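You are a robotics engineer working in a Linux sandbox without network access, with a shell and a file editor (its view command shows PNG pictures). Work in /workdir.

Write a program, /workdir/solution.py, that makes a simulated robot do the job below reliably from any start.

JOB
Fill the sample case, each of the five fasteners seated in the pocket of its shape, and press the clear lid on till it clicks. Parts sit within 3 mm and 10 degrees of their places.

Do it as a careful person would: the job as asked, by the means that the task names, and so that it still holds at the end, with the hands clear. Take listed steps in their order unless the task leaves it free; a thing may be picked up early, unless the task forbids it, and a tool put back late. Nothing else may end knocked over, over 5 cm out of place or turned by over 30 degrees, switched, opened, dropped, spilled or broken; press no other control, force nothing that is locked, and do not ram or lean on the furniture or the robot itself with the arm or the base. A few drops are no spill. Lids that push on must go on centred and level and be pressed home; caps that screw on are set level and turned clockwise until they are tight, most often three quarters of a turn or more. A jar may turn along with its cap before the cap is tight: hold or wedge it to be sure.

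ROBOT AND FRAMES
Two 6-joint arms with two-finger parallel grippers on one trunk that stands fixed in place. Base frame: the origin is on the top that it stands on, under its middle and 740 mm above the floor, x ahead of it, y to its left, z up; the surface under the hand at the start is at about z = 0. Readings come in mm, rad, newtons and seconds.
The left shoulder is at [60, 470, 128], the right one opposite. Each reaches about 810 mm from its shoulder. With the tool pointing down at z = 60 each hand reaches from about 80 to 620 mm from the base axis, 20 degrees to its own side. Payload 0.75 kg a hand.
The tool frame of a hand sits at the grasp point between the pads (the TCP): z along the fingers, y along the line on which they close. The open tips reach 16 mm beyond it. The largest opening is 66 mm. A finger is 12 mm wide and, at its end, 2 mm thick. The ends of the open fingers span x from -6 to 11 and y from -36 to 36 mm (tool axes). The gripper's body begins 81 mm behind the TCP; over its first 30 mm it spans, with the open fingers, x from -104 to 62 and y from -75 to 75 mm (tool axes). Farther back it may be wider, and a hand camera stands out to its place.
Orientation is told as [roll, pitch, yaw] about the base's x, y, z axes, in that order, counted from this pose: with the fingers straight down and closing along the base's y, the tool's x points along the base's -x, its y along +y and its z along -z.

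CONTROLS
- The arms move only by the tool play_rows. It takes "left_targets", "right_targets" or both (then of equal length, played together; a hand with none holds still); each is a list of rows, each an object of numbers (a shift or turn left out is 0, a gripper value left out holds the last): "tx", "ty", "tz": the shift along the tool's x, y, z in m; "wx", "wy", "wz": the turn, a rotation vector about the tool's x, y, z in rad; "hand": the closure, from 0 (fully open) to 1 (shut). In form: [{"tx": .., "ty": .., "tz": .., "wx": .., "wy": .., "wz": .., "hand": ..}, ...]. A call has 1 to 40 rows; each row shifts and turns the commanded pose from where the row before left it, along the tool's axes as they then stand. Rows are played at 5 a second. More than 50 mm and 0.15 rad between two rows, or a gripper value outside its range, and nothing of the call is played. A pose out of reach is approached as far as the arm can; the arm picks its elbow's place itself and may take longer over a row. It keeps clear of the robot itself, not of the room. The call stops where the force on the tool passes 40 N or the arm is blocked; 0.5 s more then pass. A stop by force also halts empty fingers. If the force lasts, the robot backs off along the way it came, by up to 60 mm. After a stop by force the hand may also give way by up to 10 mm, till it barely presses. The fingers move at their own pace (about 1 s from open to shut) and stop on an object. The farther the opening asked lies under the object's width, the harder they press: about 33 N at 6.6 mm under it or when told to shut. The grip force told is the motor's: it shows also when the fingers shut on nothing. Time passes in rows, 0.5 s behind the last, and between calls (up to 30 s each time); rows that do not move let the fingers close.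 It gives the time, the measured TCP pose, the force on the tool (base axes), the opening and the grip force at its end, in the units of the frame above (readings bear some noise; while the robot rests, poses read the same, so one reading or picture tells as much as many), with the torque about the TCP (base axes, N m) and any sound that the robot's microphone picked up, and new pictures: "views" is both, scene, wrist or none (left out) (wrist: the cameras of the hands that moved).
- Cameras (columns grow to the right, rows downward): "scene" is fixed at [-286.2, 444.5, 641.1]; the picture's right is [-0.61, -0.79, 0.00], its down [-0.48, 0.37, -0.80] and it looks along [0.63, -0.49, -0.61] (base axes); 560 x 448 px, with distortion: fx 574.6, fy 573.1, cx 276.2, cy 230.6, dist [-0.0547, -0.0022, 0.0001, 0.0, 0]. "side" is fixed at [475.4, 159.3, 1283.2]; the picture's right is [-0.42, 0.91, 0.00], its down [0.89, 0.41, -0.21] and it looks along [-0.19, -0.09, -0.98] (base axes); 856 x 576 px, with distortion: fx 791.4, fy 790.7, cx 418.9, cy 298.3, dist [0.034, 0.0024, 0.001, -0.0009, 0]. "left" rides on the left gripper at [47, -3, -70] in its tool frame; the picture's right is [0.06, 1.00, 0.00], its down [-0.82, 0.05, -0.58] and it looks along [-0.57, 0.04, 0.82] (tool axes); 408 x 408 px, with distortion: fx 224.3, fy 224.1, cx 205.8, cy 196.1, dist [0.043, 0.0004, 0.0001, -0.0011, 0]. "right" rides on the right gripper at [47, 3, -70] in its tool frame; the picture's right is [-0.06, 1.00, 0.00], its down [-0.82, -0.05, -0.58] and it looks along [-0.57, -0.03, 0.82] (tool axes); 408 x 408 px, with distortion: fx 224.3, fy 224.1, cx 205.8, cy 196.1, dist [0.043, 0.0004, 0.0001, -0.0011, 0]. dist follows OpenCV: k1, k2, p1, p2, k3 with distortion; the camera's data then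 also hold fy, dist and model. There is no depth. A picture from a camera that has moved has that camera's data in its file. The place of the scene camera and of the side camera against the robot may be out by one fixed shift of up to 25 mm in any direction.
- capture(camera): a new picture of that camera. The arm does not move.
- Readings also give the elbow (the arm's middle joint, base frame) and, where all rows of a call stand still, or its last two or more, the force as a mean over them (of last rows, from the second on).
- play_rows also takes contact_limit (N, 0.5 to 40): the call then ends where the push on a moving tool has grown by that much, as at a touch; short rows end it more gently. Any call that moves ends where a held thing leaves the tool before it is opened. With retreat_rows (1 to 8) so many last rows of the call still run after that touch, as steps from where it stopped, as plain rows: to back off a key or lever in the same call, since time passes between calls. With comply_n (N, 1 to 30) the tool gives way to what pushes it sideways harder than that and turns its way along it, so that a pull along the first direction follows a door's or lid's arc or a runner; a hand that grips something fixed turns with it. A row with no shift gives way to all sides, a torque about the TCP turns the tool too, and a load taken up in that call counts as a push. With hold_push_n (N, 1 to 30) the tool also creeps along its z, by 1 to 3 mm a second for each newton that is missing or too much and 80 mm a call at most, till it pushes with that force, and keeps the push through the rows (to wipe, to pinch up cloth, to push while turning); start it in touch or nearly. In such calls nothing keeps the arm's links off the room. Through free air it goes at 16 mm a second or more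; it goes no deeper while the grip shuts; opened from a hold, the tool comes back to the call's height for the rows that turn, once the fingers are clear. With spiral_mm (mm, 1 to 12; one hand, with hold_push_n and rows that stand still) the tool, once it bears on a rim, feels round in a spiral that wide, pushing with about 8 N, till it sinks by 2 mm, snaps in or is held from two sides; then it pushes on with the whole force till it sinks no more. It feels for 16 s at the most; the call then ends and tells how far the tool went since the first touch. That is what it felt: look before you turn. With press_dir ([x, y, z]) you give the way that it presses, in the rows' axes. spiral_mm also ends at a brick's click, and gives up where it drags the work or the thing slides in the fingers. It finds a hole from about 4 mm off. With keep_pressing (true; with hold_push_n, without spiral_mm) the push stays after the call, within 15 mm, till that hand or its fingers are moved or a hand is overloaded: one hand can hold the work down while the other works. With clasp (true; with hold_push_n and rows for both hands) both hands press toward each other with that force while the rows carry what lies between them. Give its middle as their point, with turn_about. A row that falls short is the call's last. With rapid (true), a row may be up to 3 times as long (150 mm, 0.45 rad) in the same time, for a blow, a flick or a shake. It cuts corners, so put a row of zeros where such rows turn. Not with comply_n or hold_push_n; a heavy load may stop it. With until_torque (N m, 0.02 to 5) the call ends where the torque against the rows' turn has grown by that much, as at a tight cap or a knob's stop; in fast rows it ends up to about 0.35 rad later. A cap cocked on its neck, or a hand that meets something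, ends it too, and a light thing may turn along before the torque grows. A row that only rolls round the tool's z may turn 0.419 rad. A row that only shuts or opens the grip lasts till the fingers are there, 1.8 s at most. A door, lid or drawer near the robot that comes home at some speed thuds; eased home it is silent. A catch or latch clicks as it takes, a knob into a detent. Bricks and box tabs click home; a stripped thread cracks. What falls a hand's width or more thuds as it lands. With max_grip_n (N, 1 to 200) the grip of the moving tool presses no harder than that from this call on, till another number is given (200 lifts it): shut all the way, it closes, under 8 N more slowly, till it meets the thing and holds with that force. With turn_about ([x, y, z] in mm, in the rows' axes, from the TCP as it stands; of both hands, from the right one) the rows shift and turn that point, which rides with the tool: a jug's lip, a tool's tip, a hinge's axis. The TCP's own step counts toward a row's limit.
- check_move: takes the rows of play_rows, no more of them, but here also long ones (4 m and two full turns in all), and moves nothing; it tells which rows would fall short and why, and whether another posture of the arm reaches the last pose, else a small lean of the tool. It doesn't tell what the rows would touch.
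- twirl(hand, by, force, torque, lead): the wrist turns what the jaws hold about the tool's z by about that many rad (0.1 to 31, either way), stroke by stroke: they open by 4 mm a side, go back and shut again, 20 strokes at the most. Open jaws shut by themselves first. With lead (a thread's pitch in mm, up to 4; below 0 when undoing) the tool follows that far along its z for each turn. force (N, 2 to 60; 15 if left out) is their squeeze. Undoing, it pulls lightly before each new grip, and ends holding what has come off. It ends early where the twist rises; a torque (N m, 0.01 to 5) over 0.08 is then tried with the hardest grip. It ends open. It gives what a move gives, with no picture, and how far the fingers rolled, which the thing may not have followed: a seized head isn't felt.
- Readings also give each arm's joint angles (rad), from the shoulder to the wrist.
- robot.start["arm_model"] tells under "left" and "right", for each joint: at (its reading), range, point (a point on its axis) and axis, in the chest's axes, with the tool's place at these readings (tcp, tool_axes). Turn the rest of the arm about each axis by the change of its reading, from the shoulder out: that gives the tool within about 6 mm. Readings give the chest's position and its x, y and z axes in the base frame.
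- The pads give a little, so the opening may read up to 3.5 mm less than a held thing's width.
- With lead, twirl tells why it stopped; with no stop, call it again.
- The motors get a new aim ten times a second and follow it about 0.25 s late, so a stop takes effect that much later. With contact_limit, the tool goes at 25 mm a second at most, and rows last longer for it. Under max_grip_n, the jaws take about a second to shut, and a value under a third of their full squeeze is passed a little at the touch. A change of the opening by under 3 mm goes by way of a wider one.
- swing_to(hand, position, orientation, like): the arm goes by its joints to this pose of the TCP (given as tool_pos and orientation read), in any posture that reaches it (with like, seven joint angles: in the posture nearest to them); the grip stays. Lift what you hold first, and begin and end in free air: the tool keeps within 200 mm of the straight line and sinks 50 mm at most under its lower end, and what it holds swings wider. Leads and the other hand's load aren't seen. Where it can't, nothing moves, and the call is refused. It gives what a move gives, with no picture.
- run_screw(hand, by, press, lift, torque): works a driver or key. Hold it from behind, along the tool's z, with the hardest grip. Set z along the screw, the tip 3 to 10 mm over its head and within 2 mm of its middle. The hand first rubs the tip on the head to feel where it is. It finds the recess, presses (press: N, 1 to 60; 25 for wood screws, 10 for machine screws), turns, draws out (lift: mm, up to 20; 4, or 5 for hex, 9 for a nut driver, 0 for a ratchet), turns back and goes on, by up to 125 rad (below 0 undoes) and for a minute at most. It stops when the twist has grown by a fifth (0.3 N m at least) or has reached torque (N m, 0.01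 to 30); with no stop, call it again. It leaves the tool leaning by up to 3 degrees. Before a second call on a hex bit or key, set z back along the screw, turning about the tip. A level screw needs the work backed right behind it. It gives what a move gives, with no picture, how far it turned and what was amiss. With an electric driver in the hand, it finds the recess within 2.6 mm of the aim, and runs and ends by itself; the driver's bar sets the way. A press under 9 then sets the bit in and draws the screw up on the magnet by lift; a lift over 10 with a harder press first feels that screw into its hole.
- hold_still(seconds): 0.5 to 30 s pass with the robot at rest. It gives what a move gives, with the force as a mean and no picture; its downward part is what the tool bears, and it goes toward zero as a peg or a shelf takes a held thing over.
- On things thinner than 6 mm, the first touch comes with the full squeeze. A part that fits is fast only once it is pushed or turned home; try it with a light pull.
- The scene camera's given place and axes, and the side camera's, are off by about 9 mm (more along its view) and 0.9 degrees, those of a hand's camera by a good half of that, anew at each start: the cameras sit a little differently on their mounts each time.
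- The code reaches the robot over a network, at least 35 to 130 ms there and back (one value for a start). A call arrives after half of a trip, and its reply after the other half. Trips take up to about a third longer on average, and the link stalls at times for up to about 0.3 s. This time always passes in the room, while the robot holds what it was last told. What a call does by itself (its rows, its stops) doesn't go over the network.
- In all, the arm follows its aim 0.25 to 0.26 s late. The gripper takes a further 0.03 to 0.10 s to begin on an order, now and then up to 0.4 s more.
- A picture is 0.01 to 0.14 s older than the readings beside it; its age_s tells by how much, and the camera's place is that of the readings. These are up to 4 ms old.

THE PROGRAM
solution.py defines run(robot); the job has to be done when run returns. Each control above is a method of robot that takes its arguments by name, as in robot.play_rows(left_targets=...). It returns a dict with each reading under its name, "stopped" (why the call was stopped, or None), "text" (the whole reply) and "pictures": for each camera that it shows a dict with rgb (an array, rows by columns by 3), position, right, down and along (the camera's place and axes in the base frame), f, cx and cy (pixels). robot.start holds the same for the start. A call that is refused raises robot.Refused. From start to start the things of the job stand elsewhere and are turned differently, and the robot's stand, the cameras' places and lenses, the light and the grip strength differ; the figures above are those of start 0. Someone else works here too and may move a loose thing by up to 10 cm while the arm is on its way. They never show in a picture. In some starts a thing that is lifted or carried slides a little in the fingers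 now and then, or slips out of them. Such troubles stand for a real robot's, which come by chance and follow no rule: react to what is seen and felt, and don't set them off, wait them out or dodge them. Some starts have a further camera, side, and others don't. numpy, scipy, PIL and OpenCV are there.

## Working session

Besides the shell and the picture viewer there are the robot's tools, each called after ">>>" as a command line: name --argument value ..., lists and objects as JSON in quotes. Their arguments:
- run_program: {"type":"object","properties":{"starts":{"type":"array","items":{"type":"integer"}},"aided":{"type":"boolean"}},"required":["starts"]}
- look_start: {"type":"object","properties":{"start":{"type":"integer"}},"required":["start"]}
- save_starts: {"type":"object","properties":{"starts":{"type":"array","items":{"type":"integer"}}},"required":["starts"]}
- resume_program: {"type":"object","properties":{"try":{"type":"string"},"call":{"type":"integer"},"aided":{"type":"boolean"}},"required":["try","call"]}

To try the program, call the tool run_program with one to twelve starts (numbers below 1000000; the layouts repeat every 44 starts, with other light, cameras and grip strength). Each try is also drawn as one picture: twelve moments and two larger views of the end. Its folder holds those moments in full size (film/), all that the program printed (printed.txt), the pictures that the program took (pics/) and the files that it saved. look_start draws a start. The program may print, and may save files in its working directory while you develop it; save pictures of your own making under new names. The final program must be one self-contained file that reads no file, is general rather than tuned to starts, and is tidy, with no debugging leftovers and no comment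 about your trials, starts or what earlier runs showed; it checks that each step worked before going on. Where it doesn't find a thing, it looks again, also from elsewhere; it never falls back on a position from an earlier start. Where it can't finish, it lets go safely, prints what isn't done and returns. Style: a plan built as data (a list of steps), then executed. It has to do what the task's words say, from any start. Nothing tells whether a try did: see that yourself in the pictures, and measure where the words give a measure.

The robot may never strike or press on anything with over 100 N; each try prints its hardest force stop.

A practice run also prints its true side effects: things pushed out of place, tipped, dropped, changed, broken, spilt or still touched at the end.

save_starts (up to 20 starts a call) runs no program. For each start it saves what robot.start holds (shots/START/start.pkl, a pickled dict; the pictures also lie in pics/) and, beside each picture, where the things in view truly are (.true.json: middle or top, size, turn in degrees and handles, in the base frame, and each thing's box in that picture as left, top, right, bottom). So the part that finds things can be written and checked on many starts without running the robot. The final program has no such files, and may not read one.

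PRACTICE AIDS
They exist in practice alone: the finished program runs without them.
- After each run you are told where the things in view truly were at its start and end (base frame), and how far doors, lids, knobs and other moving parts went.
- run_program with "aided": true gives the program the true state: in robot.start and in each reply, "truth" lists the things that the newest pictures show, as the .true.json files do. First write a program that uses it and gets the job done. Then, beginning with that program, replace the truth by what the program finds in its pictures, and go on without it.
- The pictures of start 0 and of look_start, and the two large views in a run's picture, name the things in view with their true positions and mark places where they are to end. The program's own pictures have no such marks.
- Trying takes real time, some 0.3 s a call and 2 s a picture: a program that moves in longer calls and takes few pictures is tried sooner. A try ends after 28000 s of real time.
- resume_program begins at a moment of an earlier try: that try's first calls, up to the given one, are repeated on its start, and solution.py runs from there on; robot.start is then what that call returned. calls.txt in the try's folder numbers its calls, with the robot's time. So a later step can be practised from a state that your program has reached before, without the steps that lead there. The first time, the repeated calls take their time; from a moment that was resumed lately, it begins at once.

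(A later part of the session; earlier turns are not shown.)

View /workdir/view/a.png

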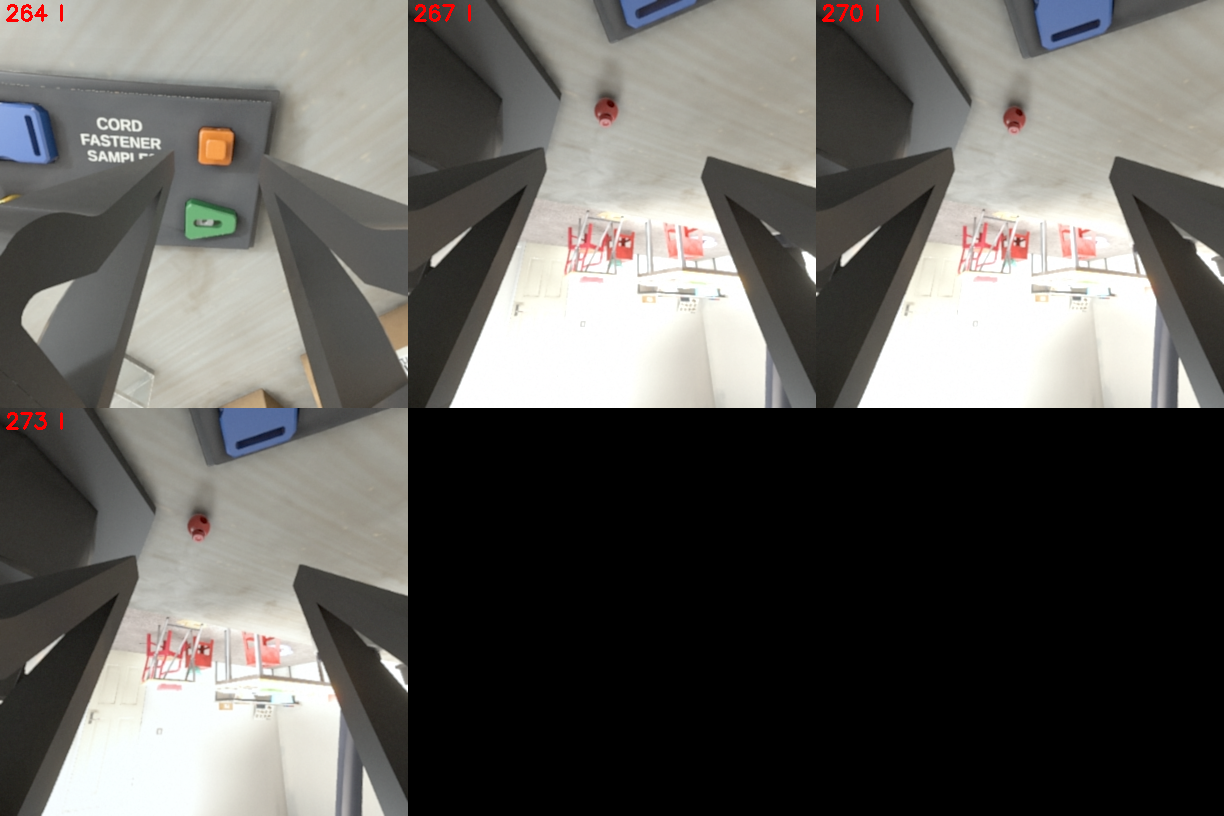

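```bash
cd /workdir; ls src dev; wc -l src/*; cat src/k_spot.py src/l_bench.py
```

```text
dev:
an6.py
an9.py
ba_case.py
ba_case2.py
ba_case3.py
ba_fing.py
ba_fing2.py
ba_lid.py
ba_parts.py
case_ba.pkl
case_ba3.pkl
common.py
devlib.py
dump.py
e1.py
e10.py
e11.py
e12.py
e13.py
e14.py
e15.py
e16.py
e2.py
e20.py
e3.py
e4.py
e5.py
e6.py
e7.py
e8.py
e9.py
ed.py
explib.py
fits_008_start28.pkl
fits_008_start33.pkl
hyst.pkl
lib.py
lidviews.pkl
log.py
mk.sh
mont.py
ov.py
partviews.pkl
rec.py
refit_008_start28_left.pkl
refit_008_start28_right.pkl
refit_008_start33_left.pkl
refit_008_start33_right.pkl
rp.py
seats.pkl
show.py
sm.sh
t1.py
t10.py
t11.py
t12.py
t13.py
t14.py
t15.py
t16.py
t17.py
t18.py
t19.py
t2.py
t20.py
t21.py
t22.py
t3.py
t30.py
t31.py
t4.py
t40.py
t41.py
t42.py
t43.py
t44.py
t45.py
t46.py
t5.py
t50.py
t51.py
t52.py
t53.py
t54.py
t55.py
t56.py
t57.py
t58.py
t59.py
t6.py
t60.py
t61.py
t62.py
t63.py
t64.py
t65.py
t66.py
t67.py
t68.py
t69.py
t7.py
t70.py
t71.py
t72.py
t8.py
t9.py
tab.py
tr.py
vw.py

src:
a_geom.py
b_shot.py
c_fingers.py
d_case.py
e_parts.py
f_lid.py
f_solids.py
g_kin.py
h_world.py
i_arm.py
j_room.py
k_spot.py
l_bench.py
m_grips.py
n_job.py
o_run.py
  157 src/a_geom.py
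  139 src/b_shot.py
   67 src/c_fingers.py
  103 src/d_case.py
  106 src/e_parts.py
   41 src/f_lid.py
   26 src/f_solids.py
   66 src/g_kin.py
   65 src/h_world.py
  199 src/i_arm.py
  104 src/j_room.py
  102 src/k_spot.py
  221 src/l_bench.py
   87 src/m_grips.py
  302 src/n_job.py
   34 src/o_run.py
 1819 total
# ---------------------------------------------------------------- spotting things in a whole picture

CARDBOARD = np.array([165.0, 128.0, 91.0])
WAYS = disc(1.0, 32)
WORKPLACE = oblong(360.0, 430.0, 1.0) + (300.0, 170.0)


def aligned(T, like, period):
    """Of the poses that look the same, the one that is turned most nearly like another."""
    off = yaw_of(inv(T) @ like) if tilt_of(T) < 45 * DEG else 0.0
    return T @ turn(z=off - wrap(off, period) if period else off)


def hue_mask(image, colour):
    """The pixels that have about a colour's hue and at least half of its saturation."""
    smooth = cv2.GaussianBlur(image, (0, 0), 0.7)
    chroma = np.linalg.norm(smooth - smooth.mean(2, keepdims=True), axis=2)
    saturation = np.linalg.norm(colour - colour.mean()) / colour.mean()
    return (tint(smooth, colour) > np.cos(11 * DEG) * chroma) & (chroma > 0.48 * saturation * smooth.mean(2) + 0.03)


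def blobs(mask, least):
    """The convex hulls of a mask's patches of at least so many pixels."""
    contours, _ = cv2.findContours(mask.astype(np.uint8), cv2.RETR_EXTERNAL, cv2.CHAIN_APPROX_SIMPLE)
    return [cv2.convexHull(c)[:, 0].astype(float) for c in contours if cv2.contourArea(c) >= least]


def extents(pixels):
    return (pixels @ WAYS.T).max(0)


def poses_filling(part, rest, shot, hull):
    """Slides and turns a resting part till it fills a blob; gives poses, with the outlines' misfit as a share of its size."""
    wanted, middle, corners = extents(hull) + 0.5, hull.mean(0), apply(rest, part.corners)
    height = corners[:, 2].mean()
    place = shot.on_plane(middle, height)[0]
    for yaw in np.arange(0, 2 * np.pi if tilt_of(rest) else max(part.period, 0.1), 7.5 * DEG):
        T = flat(place[0], place[1], yaw)
        for _ in range(2):
            gap = wanted - extents(shot.project(apply(inv(shot.pose) @ T, corners)))
            slide = 2 * gap @ WAYS / len(WAYS)
            T = shift(*np.diff(shot.on_plane([middle, middle + slide], height), axis=0)[0]) @ T
        left = gap - WAYS @ slide
        yield np.hypot(left.std(), 0.5 * left.mean()) / (wanted.mean() + 3), T @ rest


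def spot_part(part, shot, masks, shelves, rests):
    """Poses at which a part would fill a blob, on the table or on a shelf (outline, height), each with its misfit."""
    found = []
    for hull in [hull for mask in masks for hull in blobs(mask & ~shot.hidden, 12)]:
        place = shot.on_plane(hull.mean(0), part.corners[:, 2].mean())[0]
        radius = extents(hull).mean() * apply(inv(shot.pose), place)[2] / shot.focal[0]
        if 0.55 < 2 * radius / part.size.mean() < 2.0 and outside(WORKPLACE, place) < 0:
            floors = [top for outline, top in shelves if outside(outline, shot.on_plane(hull.mean(0), top)[0]) < 10]
            for rest in [shift(z=floor) @ rest for floor in [0.0, *floors] for rest in rests]:
                poses = sorted(poses_filling(part, rest, shot, hull), key=lambda item: item[0])
                found += [item for item in poses if item[0] < min(2 * poses[0][0] + 0.02, 0.2)]
    return found


def distinct(found, period, gap=8.0, twist=20 * DEG):
    """The best few of some poses with misfits, leaving out those much like a better one."""
    out = []
    for misfit, T in sorted(found, key=lambda item: item[0]):
        if len(out) < 8 and all(np.linalg.norm((T - U)[:3, 3]) > gap or twist_between(aligned(T, U, period), U) > twist
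                                for _, U in out):
            out.append((misfit, T))
    return out


def spot(name, shot, around, shelves, toppled):
    """Poses in the base frame that a thing might have in a picture, each with its misfit, the likeliest first."""
    if name == "case":
        T, score = search_case(shot, flat(*around[:2, 3]), (260, 260), np.arange(0, 360, 6) * DEG, 4.0)
        found = [search_case(shot, T @ turn(z=flip), (8, 8), np.arange(-4, 4.1, 1.0) * DEG) for flip in (0, np.pi)]
        return distinct([(0.15 * (1 - score), T) for T, score in found if score > 0.2 and outside(WORKPLACE, T[:2, 3]) < 0], 2 * np.pi)
    image = balanced(shot, flat(*around[:2, 3]))
    if name == "lid":
        part, light = HANDLE, cv2.GaussianBlur(image.max(2), (0, 0), 0.7)
        masks = [light < level for level in (0.6, 0.54, 0.48, 0.42, 0.35)]
    else:
        part, masks = PARTS[name], [hue_mask(image, PARTS[name].colour)]
    return distinct(spot_part(part, shot, masks, shelves, part.rests if toppled else part.rests[:1]), part.period)


def tall_things(shots):
    """Outlines on the table that hold the cartons: the places that no picture shows to be free of them."""
    step = 10.0
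    grid = np.stack(np.meshgrid(np.arange(0, 900, step), np.arange(-700, 700, step)), -1)
    covered, free = np.zeros((2,) + grid.shape[:2], bool)
    for shot in shots:
        mask = hue_mask(balanced(shot, flat(*shot.pose[:2, 3])), CARDBOARD) & ~shot.hidden
        filled = np.zeros(mask.shape, np.uint8)
        for hull in blobs(cv2.morphologyEx(mask.astype(np.uint8), cv2.MORPH_OPEN, np.ones((3, 3))), 900):
            cv2.fillConvexPoly(filled, hull.astype(np.int32), 1)
        pixels = shot.project(apply(inv(shot.pose), at_height(grid, 0.0)))
        seen, brown = shot.shows(pixels, 3), sample(cv2.dilate(filled, np.ones((5, 5))), pixels) > 0
        covered |= seen & brown
        free |= seen & ~brown & (sample(shot.grey, pixels) > 0.45 * np.median(shot.grey[~shot.hidden]))
    return [grid[0, 0] + step * hull for hull in blobs(ndimage.binary_dilation(covered & ~free), 35)]


# ---------------------------------------------------------------- keeping track of the things

THINGS = ("case", "lid", *PARTS)
PERIODS = {"case": 2 * np.pi, "lid": np.pi, **{name: part.period for name, part in PARTS.items()}}
LEAST_SHARE = {"case": 0.5, "lid": 0.5, **dict.fromkeys(PARTS, 0.65)}
LOOK_FROM = {"case": 270.0, "lid": 260.0, **dict.fromkeys(PARTS, 190.0)}
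# What each thing may come to lie on, within which outline, and how high.
SHELVES = {"lid": [("case", PLATE, CASE_TOP - 3), ("case", PLATE * (2.0, 2.6), CASE_TOP / 2)],
           **dict.fromkeys(PARTS, [("lid", LID, LID_TOP), ("case", BLOCK, CASE_TOP - 3)])}
SLANT = 14 * DEG
SIGHT = np.array([-np.sin(SLANT), 0.0, np.cos(SLANT)])
SURVEY = [(260, 330), (480, 240), (260, 30), (130, 230), (430, 420), (380, -120), (140, -120), (180, 460), (300, -330)]


def levelled(T, z):
    return flat(T[0, 3], T[1, 3], yaw_of(T), z)


def apart(A, B):
    return np.linalg.norm(A[:2, 3] - B[:2, 3])


def moved(A, B):
    return apart(A, B) > 25 or twist_between(A, B) > 15 * DEG


def ranked(costed):
    """The (cost, choice) pairs that can be done at all, cheapest first."""
    return sorted((pair for pair in costed if pair[0] < np.inf), key=lambda pair: pair[0])


class Bench:
    """The arms and the things on the table, as the hands' cameras tell of them."""

    def __init__(self, robot):
        self.world = World({hand: Chain(robot.start, hand) for hand in HANDS}, (*THINGS, "guess"))
        self.poses = self.world.poses
        self.room = Room(self.world)
        self.arms = [Arm(robot, hand, self.world) for hand in HANDS]
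        self.seated = {}
        self.wide_shots, self.tuned, self.area = [], set(), None

    # ------------------------------------------------------------ getting about

    def make_way(self, arm):
        """Parks the other arm on its own side."""
        for other in self.arms:
            if other is not arm:
                self.park(other)

    def park(self, arm):
        side = np.sign(arm.chain.shoulder[1])
        if arm.tool[1, 3] * side < 340 or arm.tool[2, 3] < 170:
            self.travel(arm, pose(DOWN, arm.chain.shoulder + (310, -50 * side, 110)))

    def travel(self, arm, goal, pace=42.0):
        path = self.room.route(arm, goal)
        if path is None:
            raise Trouble("no free way for the arm")
        arm.follow(path, pace, None if arm.load else FULL_OPENING)

    def viewpoints(self, arm, target, distance, prisms):
        """Tool poses whose camera looks at a point, each with its cost."""
        heading = np.arctan2(*(target - arm.chain.shoulder)[1::-1])
        for yaw in np.arange(-150, 181, 30) * DEG:
            for lean in np.array([-15, 0, 15, 30, 45]) * DEG:
                rot = (turn(z=heading + yaw) @ pose(DOWN) @ turn(y=-lean))[:3, :3]
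                tool = pose(rot, target - rot @ (inv(arm.mount)[:3, 3] + distance * SIGHT))
                cost = self.room.cost(arm, tool, FULL_OPENING, prisms, 35.0)
                if cost < np.inf:
                    sight = target - np.linspace(60, distance, 8)[:, None] * (rot @ SIGHT)
                    cost += 5 * (self.room.gap(sight, prisms) < 12) + ((SLANT + lean) / (32 * DEG)) ** 2
                    yield cost + 0.3 * np.abs(arm.solve(tool) - arm.joints).max(), tool

    def look_at(self, xy, distance, arms=None, unlike=None):
        """Takes a picture of a place; with unlike, with the hand turned otherwise than in that pose."""
        target, prisms = np.r_[xy, 10.0], self.room.prisms()
        for away in (distance, distance + 90):
            options = [(cost + (arm is not self.arms[0]), (arm, tool)) for arm in arms or self.arms
                       for cost, tool in self.viewpoints(arm, target, away, prisms)
                       if unlike is None or twist_between(unlike, tool) > 75 * DEG]
            for _, (arm, tool) in ranked(options)[:12]:
                path = self.room.route(arm, tool)
                if path is not None:
                    self.make_way(arm)
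                    if arm.allows(path, FULL_OPENING):
                        arm.follow(path, 42.0, None if arm.load else FULL_OPENING)
                        return arm, arm.look()
        return None, None

    # ------------------------------------------------------------ reading pictures

    def spot(self, name, shot, around, toppled):
        shelves = [(footprint(apply(self.poses[under], at_height(outline, 0.0))), height)
                   for under, outline, height in SHELVES.get(name, ()) if under in self.poses]
        return spot(name, shot, around, shelves, toppled)

    def sunk(self, T):
        """How much of an upright fastener at this pose the case hides."""
        on_case = tilt_of(T) < 45 * DEG and outside(BLOCK, (inv(self.poses["case"]) @ T)[:3, 3]) < 0
        return SUNK + POCKET_FLOOR - T[2, 3] if on_case else -1.0

    def fit(self, name, shot, guess, cov, start=None):
        """Fits a thing's pose in the camera's frame."""
        start = guess if start is None else start
        image = balanced(shot, flat(*(shot.pose @ start)[:2, 3]))
        if name == "case":
            chroma = np.ptp(cv2.GaussianBlur(image, (0, 0), 1.0), axis=2)
            covered = cv2.dilate((chroma > 0.16).astype(np.uint8), np.ones((7, 7)))
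            filling = [filling_matcher(part, place, image) for part, place in self.seated.items() if part in PARTS]
            return fit_case(shot, guess, cov, start, [part for part in POCKETS if part not in self.seated], covered, filling)
        match = lid_matcher(shot) if name == "lid" else part_matcher(PARTS[name], image, self.sunk(shot.pose @ start))
        return fit_pose([(shot, match)], guess, cov, (8, 5, 3, 2), start)

    def expect(self, name, arm, shot):
        return self.world.expect(name, arm.hand, shot.joints, arm.mount)

    def learn(self, expected, fit):
        self.world.learn(expected, fit)
        for name, place in self.seated.items():
            self.poses[name] = self.poses["case"] @ place

    def track(self, name, arm, shot, start=None):
        """Refines the pose of a thing that shows where it is expected."""
        expected = self.expect(name, arm, shot)
        fit = self.fit(name, shot, *expected[:2], start)
        if fit.share >= LEAST_SHARE[name] and fit.good >= 15:
            self.learn(expected, fit)
            return True
        return False

    def observe(self, name, arm, shot, within=np.inf):
        """Finds a thing in a picture, within some way of its last place, and takes in its pose."""
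        fits, last = [], self.poses[name]
        for _, T in self.spot(name, shot, last, True):
            if apart(T, last) < within:
                self.world.put("guess", aligned(T, last, PERIODS[name]), 6.0, 8.0)
                fit = self.fit(name, shot, *self.expect("guess", arm, shot)[:2])
                standing = stands(self.poses.pop("guess"))
                fits.append((fit.share * min(fit.good, 30) * (1.0 if standing else 0.9), fit, standing))
        _, fit, standing = max(fits, key=lambda item: item[0], default=(0, None, False))
        if fit is None or fit.share < LEAST_SHARE[name]:
            return False
        guess, cov, _ = self.expect(name, arm, shot)
        off = to_vector(inv(guess) @ fit.T)
        if standing != stands(last) or twist_between(guess, fit.T) > 12 * DEG or off @ np.linalg.solve(cov + fit.cov, off) > 30:
            self.world.put(name, levelled(shot.pose @ fit.T, 0.0) if standing else shot.pose @ fit.T)
        return self.track(name, arm, shot, fit.T)

    def follow_up(self, name, arm, shot):
        """Sees a thing in a picture, where it is expected or elsewhere."""
        return self.track(name, arm, shot) or self.observe(name, arm, shot)

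    def see_neighbours(self, name, arm, shot):
        """Takes note of loose things near this one that have been moved."""
        for other in [other for other in self.poses if other != name and other not in self.seated]:
            if apart(self.poses[other], self.poses[name]) < (160 if other in PARTS and name in PARTS else 260):
                self.observe(other, arm, shot, 130.0)

    # ------------------------------------------------------------ searching

    def sweep(self, names, places):
        """Takes wide pictures of one stretch of the table after another; gives what each shows of these things."""
        for xy in places:
            arm, shot = self.look_at(xy, 380.0)
            if shot is not None:
                self.wide_shots.append((arm, shot))
                yield {name: distinct(self.spot(name, shot, flat(*xy), False), 0.0, 60.0, np.inf)[:2] for name in names}

    def survey(self):
        best = {}
        for count, sightings in enumerate(self.sweep(THINGS, SURVEY), 1):
            for name, found in sightings.items():
                if found and found[0][0] < best.get(name, np.inf):
                    best[name] = found[0][0]
                    self.world.put(name, found[0][1], 30.0, 40.0)
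            if count >= 3 and len(best) == len(THINGS):
                break
        if "case" not in best:
            raise Trouble("the case is nowhere to be seen")
        self.tune(self.arms[0])
        for name in THINGS[1:]:
            with suppress(Trouble):
                self.find(name)
        corners = np.concatenate([apply(T, HULLS[name]) for name, T in self.poses.items()])
        self.area = footprint(corners)

    def map_tall_things(self):
        for arm, shot in self.wide_shots:
            shot.pose = self.world.true_tool(arm.hand, shot.joints) @ inv(arm.mount)
        self.room.tall = tall_things([shot for _, shot in self.wide_shots])

    def look_for(self, name, arms=None, unlike=None):
        arm, shot = self.look_at(self.poses[name][:2, 3], LOOK_FROM[name], arms, unlike)
        return (arm, shot) if shot is not None and self.observe(name, arm, shot) else None

    def find(self, name, arms=None):
        """Sees a thing from near by, where it was last or anywhere else; gives the arm that saw it and its picture."""
        seen = name in self.poses and self.look_for(name, arms)
        if seen:
            return seen
        last = self.poses.get(name)
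        for sightings in self.sweep([name], SURVEY if last is None else [last[:2, 3], *SURVEY]):
            for _, T in sightings[name]:
                self.world.put(name, T, 30.0, 40.0)
                seen = self.look_for(name)
                if seen:
                    return seen
                if last is not None:
                    self.world.put(name, last, 30.0, 40.0)
        raise Trouble(f"the {name} is nowhere to be seen")

    def tune(self, arm):
        """Learns what an arm's readings are out by from the case, seen from different sides."""
        for unlike in (False, True):
            if not self.look_for("case", [arm], arm.tool if unlike else None):
                self.find("case")
        self.tuned.add(arm)
        self.map_tall_things()
```

```bash
cd /workdir; cat src/n_job.py src/o_run.py
```

```text
# ---------------------------------------------------------------- the job

TIPS = np.array([PAD_X, 0.0, TIP_Z])
HARDEST_PRESS = 36.0
FOOT_ROOM = 116.0


class Job(Bench):
    """The steps of the job; achieved and seated tell what holds so far."""

    def __init__(self, robot):
        super().__init__(robot)
        self.achieved = set()

    # ------------------------------------------------------------ taking hold

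    def reaches(self, arm, tool, opening):
        """Whether there is a way to above a pose and down to it."""
        above = shift(z=HOVER) @ tool
        path, down = self.room.route(arm, above), arm.line(above, tool)
        if path is None or down is None:
            return False
        self.make_way(arm)
        return arm.allows(np.r_[path, down], opening)

    def fetch(self, name):
        """Finds a thing and takes it, unless a hand has it already; gives that hand's arm."""
        for arm in self.arms:
            if arm.load == name:
                return arm
        self.free_hands()
        self.see_neighbours(name, *self.find(name))
        for _, hold in Chooser(self, name).holds(self.poses[name])[:12]:
            if hold.arm not in self.tuned:
                self.tune(hold.arm)
            if self.reaches(hold.arm, self.poses[name] @ hold.tool, hold.opening):
                self.pick(name, hold)
                return hold.arm
        raise Trouble(f"no way to take the {name}")

    def grasp(self, name, hold):
        """Comes down on a thing, looking on the way, and shuts the fingers on it."""
        arm, planned = hold.arm, self.poses[name]

        def goal(height):
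            tool = self.poses[name] @ hold.tool
            floor = CASE_TOP * raised(name, self.poses[name])
            return shift(z=height + max(floor + 1.0 - lowest(tool, finger_points(hold.opening)), 0.0)) @ tool

        self.travel(arm, goal(HOVER))
        if not self.follow_up(name, arm, arm.look()) or moved(planned, self.poses[name]):
            raise Trouble(f"the {name} isn't where it was")
        arm.move(goal(SOLIDS[name][-1][:, 2].max() - hold.tips + 9), 15.0, hold.opening)
        if not self.track(name, arm, arm.look()):
            raise Trouble(f"the {name} isn't where it was")
        arm.move(goal(8.0), 8.0)
        arm.lower(goal(0.5), TIPS)
        if arm.miss(goal(0.0), TIPS)[2] < -1.2:
            arm.move(goal(0.0))
        arm.set_fingers(0.0)
        arm.hold = hold
        if not -4.5 < arm.opening - hold.width < 2.5:
            self.release(arm)
            raise Trouble(f"the fingers missed the {name}")

    def pick(self, name, hold):
        self.grasp(name, hold)
        arm = hold.arm
        lying, squared = inv(arm.tool) @ self.poses[name], inv(hold.tool)
        arm.load, arm.load_pose = name, pose(squared[:3, :3], (lying[0, 3], 0.0, lying[2, 3]))
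        standing = stands(self.poses.pop(name))
        doubt = ((1.5, 1.5, 0.3), (1.0, 1.0, 3.0)) if standing else (2.0, 6.0)
        arm.load_known = self.see_load(arm, arm.look(), *doubt) and standing

    def see_load(self, arm, shot, slide=0.4, twist=0.7):
        """Refits where the load sits in the hand; False if it doesn't show there."""
        fit = self.fit(arm.load, shot, arm.mount @ arm.load_pose, spread(slide, twist))
        if fit.share < LEAST_SHARE[arm.load]:
            return False
        arm.load_pose = inv(arm.mount) @ fit.T
        for piece in SCREENS[arm.load]:
            shot.hide(apply(fit.T, piece))
        return True

    @staticmethod
    def tips_over(arm):
        """How far the fingertips are above the load's underside."""
        return lowest(inv(arm.load_pose), finger_points(arm.opening))

    def well_held(self, arm):
        """Whether the load can go far enough into its place before the fingertips meet the case."""
        return arm.load_known and self.tips_over(arm) > 3.6

    # ------------------------------------------------------------ letting go

    @staticmethod
    def release(arm):
        arm.ease_off(TIPS)
        arm.load = None
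        arm.set_fingers(min(max(arm.hold.opening, arm.opening + 12), FULL_OPENING))
        arm.move(shift(z=45) @ arm.tool)

    def let_go(self, arm):
        name, T = arm.load, arm.tool @ arm.load_pose
        self.world.put(name, T if raised(name, T) or tilt_of(T) > 45 * DEG else levelled(T, 0.0))
        self.release(arm)

    def set_down(self, arm):
        """Leaves the load at a free place on the table, or else on whatever is under it."""
        tools = [at @ inv(arm.load_pose) for _, at in Chooser(self, arm.load).spots(arm.hold)[:12]]
        tool = next((tool for tool in tools if self.reaches(arm, tool, arm.hold.opening)), None)
        if tool is None:
            tool = shift(z=-lowest(arm.tool @ arm.load_pose, HULLS[arm.load])) @ arm.tool
            arm.move(shift(z=HOVER) @ tool)
        else:
            self.travel(arm, shift(z=HOVER) @ tool)
            arm.move(shift(z=14) @ tool)
        arm.lower(shift(z=-2) @ tool, TIPS)
        self.let_go(arm)

    def free_hands(self):
        for arm in self.arms:
            if arm.load:
                self.set_down(arm)

    def recover(self):
        """Takes note of a load that is lost, and lifts the hands clear of the things."""
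        for arm in self.arms:
            if arm.load:
                with suppress(Trouble):
                    arm.set_fingers(0.0)
                if arm.opening < 0.4 * arm.hold.width:
                    self.world.put(arm.load, levelled(arm.tool @ arm.load_pose, 0.0), 60.0, 90.0)
                    self.achieved.discard("checked")
                    arm.load = None
            height = lowest(arm.tool @ arm.load_pose, HULLS[arm.load]) if arm.load else lowest(arm.tool, finger_points(arm.opening))
            if height < 60:
                arm.move(shift(z=70 - height) @ arm.tool)

    # ------------------------------------------------------------ bringing home

    def sight(self, arm):
        """Takes a picture; refits the load in the hand and the case under it."""
        shot = arm.look()
        if not (self.see_load(arm, shot) or self.see_load(arm, shot, 3.0, 8.0)):
            arm.load_known = False
            raise Trouble(f"the {arm.load} has shifted in the hand")
        before = self.poses["case"]
        if not self.follow_up("case", arm, shot):
            self.recover()
            self.find("case", [arm])
        elif not moved(before, self.poses["case"]):
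            return
        raise Trouble("the case isn't where it was")

    def over(self, arm, place, height):
        """The tool's pose with the load so high above a place in the case."""
        return self.poses["case"] @ shift(z=height) @ place @ inv(arm.load_pose)

    def offset(self, arm, place):
        """How far the load is from a place in the case: shifts and turns."""
        return to_vector(inv(self.poses["case"] @ place) @ arm.tool @ arm.load_pose)

    def carry(self, name):
        """Brings a thing above its place, by way of the table where it has to be taken anew; gives the arm and the place."""
        for _ in range(4):
            arm = self.fetch(name)
            chooser = Chooser(self, name)
            homes = [place for cost, place in chooser.homes(arm.hold) if cost <= chooser.detour and self.well_held(arm)]
            place = next((place for place in homes if self.reaches(arm, self.over(arm, place, 0.0), arm.hold.opening)), None)
            if place is not None:
                self.travel(arm, self.over(arm, place, HOVER))
                self.sight(arm)
                if self.well_held(arm):
                    return arm, place
            self.set_down(arm)
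        raise Trouble(f"no way to the case with the {name}")

    def enter(self, arm, place):
        """Lowers the load well past the case's top, looking and correcting on the way."""
        rim, point = CASE_TOP - place[2, 3], arm.load_pose[:3, 3]
        for _ in range(3):
            arm.move(self.over(arm, place, rim + 18))
            self.sight(arm)
            arm.move(self.over(arm, place, rim + 9), 6.0)
            arm.lower(self.over(arm, place, rim + 4), point)
            self.sight(arm)
            depth = np.clip(self.tips_over(arm) - 0.8, 3.0, 4.0)
            arm.ease_in(self.over(arm, place, rim - depth), point, 0.004 if arm.load == "lid" else 0.012)
            self.world.loosen("case", 1.0, 0.5)
            self.sight(arm)
            offset = self.offset(arm, place)
            if offset[2] < rim - 2.4 and np.linalg.norm(offset[:2]) < 3.0:
                return
        arm.load_known = False
        raise Trouble(f"the {arm.load} doesn't go in")

    def see_seat(self, name, arm, shot):
        """Whether a fastener shows seated where it was left; refines its place as a mark on the case."""
        case = self.expect("case", arm, shot)[0]
        fit = self.fit(name, shot, case @ self.seated[name], spread((1.5, 1.5, 0.3), (1.0, 1.0, 4.0)))
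        seat = levelled(inv(case) @ fit.T, POCKET_FLOOR)
        if fit.share < LEAST_SHARE[name] or apart(seat, shift(*POCKETS[name][0])) > 3.0:
            return False
        self.seated[name] = seat
        return True

    # ------------------------------------------------------------ shifting the case

    def crowding(self):
        """The shift that takes the case to where its lid passes the arms' feet; None if it needs none."""
        rim = apply(self.poses["case"], at_height(along_outline(LID, 2.0)[0], 0.0))[:, :2]
        away = min((point - arm.chain.shoulder[:2] for arm in self.arms for point in rim), key=np.linalg.norm)
        lack = FOOT_ROOM - np.linalg.norm(away)
        return shift(*(lack + 9) * unit(away)) if lack > 0 else None

    def draw_case(self, by):
        """Draws the case along the table by a bridge between two empty pockets."""
        prisms, case = self.room.prisms(["case"]), self.poses["case"]
        holds = [Hold("case", arm, angle, width, lean, (lean / (20 * DEG)) ** 2, middle)
                 for arm in self.tuned for middle, width in BRIDGES for angle in (0, 180) for lean in LEANS]
        for _, hold in ranked([(hold.cost + self.room.cost(hold.arm, case @ hold.tool, hold.opening, prisms), hold) for hold in holds]):
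            arm, tool = hold.arm, case @ hold.tool
            if self.reaches(arm, tool, hold.opening) and self.room.cost(arm, by @ tool, hold.opening, prisms) < np.inf:
                self.grasp("case", hold)
                self.world.put("case", by @ self.poses["case"])
                arm.move(shift(z=2) @ by @ arm.tool, 5.0)
                self.release(arm)
                return
        raise Trouble("no way to shift the case")

    # ------------------------------------------------------------ the steps

    def get_bearings(self):
        self.survey()
        self.achieved.add("found")

    def make_room(self):
        for _ in range(3):
            self.find("case")
            by = self.crowding()
            if by is None:
                self.achieved.add("room")
                return
            self.draw_case(by)
        raise Trouble("the case stays too near an arm's foot")

    def stow(self, name):
        arm, place = self.carry(name)
        self.enter(arm, place)
        self.let_go(arm)
        self.seated[name] = place
        self.world.loosen("case", 1.0, 0.5)
        shot = arm.look()
        if not (self.track("case", arm, shot) and self.see_seat(name, arm, shot) or self.see_seat(name, *self.find("case"))):
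            del self.seated[name]
            raise Trouble(f"the {name} isn't seated")

    def check_filling(self):
        """Looks at the uncovered case till each fastener has shown seated from two sides."""
        self.free_hands()
        self.find("lid")
        if not stands(self.poses["lid"]):
            self.set_down(self.fetch("lid"))
        unlike, sightings = None, Counter()
        for _ in range(3):
            arm, shot = self.look_for("case", None, unlike) or self.find("case")
            unlike = arm.tool
            sightings.update(name for name in PARTS if self.see_seat(name, arm, shot))
            astray = [name for name in PARTS if sightings[name] < 2]
            if not astray:
                self.achieved.add("checked")
                return
        for name in astray:
            del self.seated[name]
        raise Trouble("not seated: " + ", ".join(astray))

    def close(self):
        arm, place = self.carry("lid")
        self.enter(arm, place)
        arm.heard_click = False
        with suppress(Trouble):
            for _ in range(30):
                if arm.force[2] > HARDEST_PRESS or arm.heard_click and self.offset(arm, place)[2] < 2.0:
                    break
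                arm.sink(arm.load_pose[:3, 3], 1.5)
        if not arm.heard_click:
            self.achieved.discard("checked")
            raise Trouble("the lid hasn't clicked home")
        self.achieved.add("closed")
        self.let_go(arm)

    def withdraw(self):
        for arm in self.arms:
            if arm.load and "closed" in self.achieved:
                self.let_go(arm)
        self.free_hands()
        for arm in self.arms:
            self.park(arm)
        self.achieved.add("clear")


# ---------------------------------------------------------------- the plan

Step = namedtuple("Step", "title action arguments needs achieves")
PLAN = [
    Step("find the things", Job.get_bearings, (), (), "found"),
    Step("make room round the case", Job.make_room, (), ("found",), "room"),
    *(Step(f"seat the {name}", Job.stow, (name,), ("found",), name) for name in PARTS),
    Step("check the filling", Job.check_filling, (), tuple(PARTS), "checked"),
    Step("press the lid on", Job.close, (), ("checked",), "closed"),
    Step("take the hands clear", Job.withdraw, (), (), "clear"),
]
TRIES = 8


def run(robot):
    """Takes the first step whose result doesn't hold, again and again, till none is left that may be tried."""
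    job, failures, troubled = Job(robot), Counter(), False
    while True:
        holds = job.achieved.union(job.seated)
        undone = [step for step in PLAN if step.achieves not in holds]
        step = next((step for step in undone if holds.issuperset(step.needs) and failures[step] < TRIES), None)
        if step is None:
            break
        try:
            if troubled:
                job.recover()
                troubled = False
            else:
                step.action(job, *step.arguments)
        except Trouble as trouble:
            print(f"{step.title}: {trouble}")
            failures[step] += 1
            troubled = True
    print("Not done: " + "; ".join(step.title for step in undone) if undone else "The case is filled and its lid has clicked home.")
```

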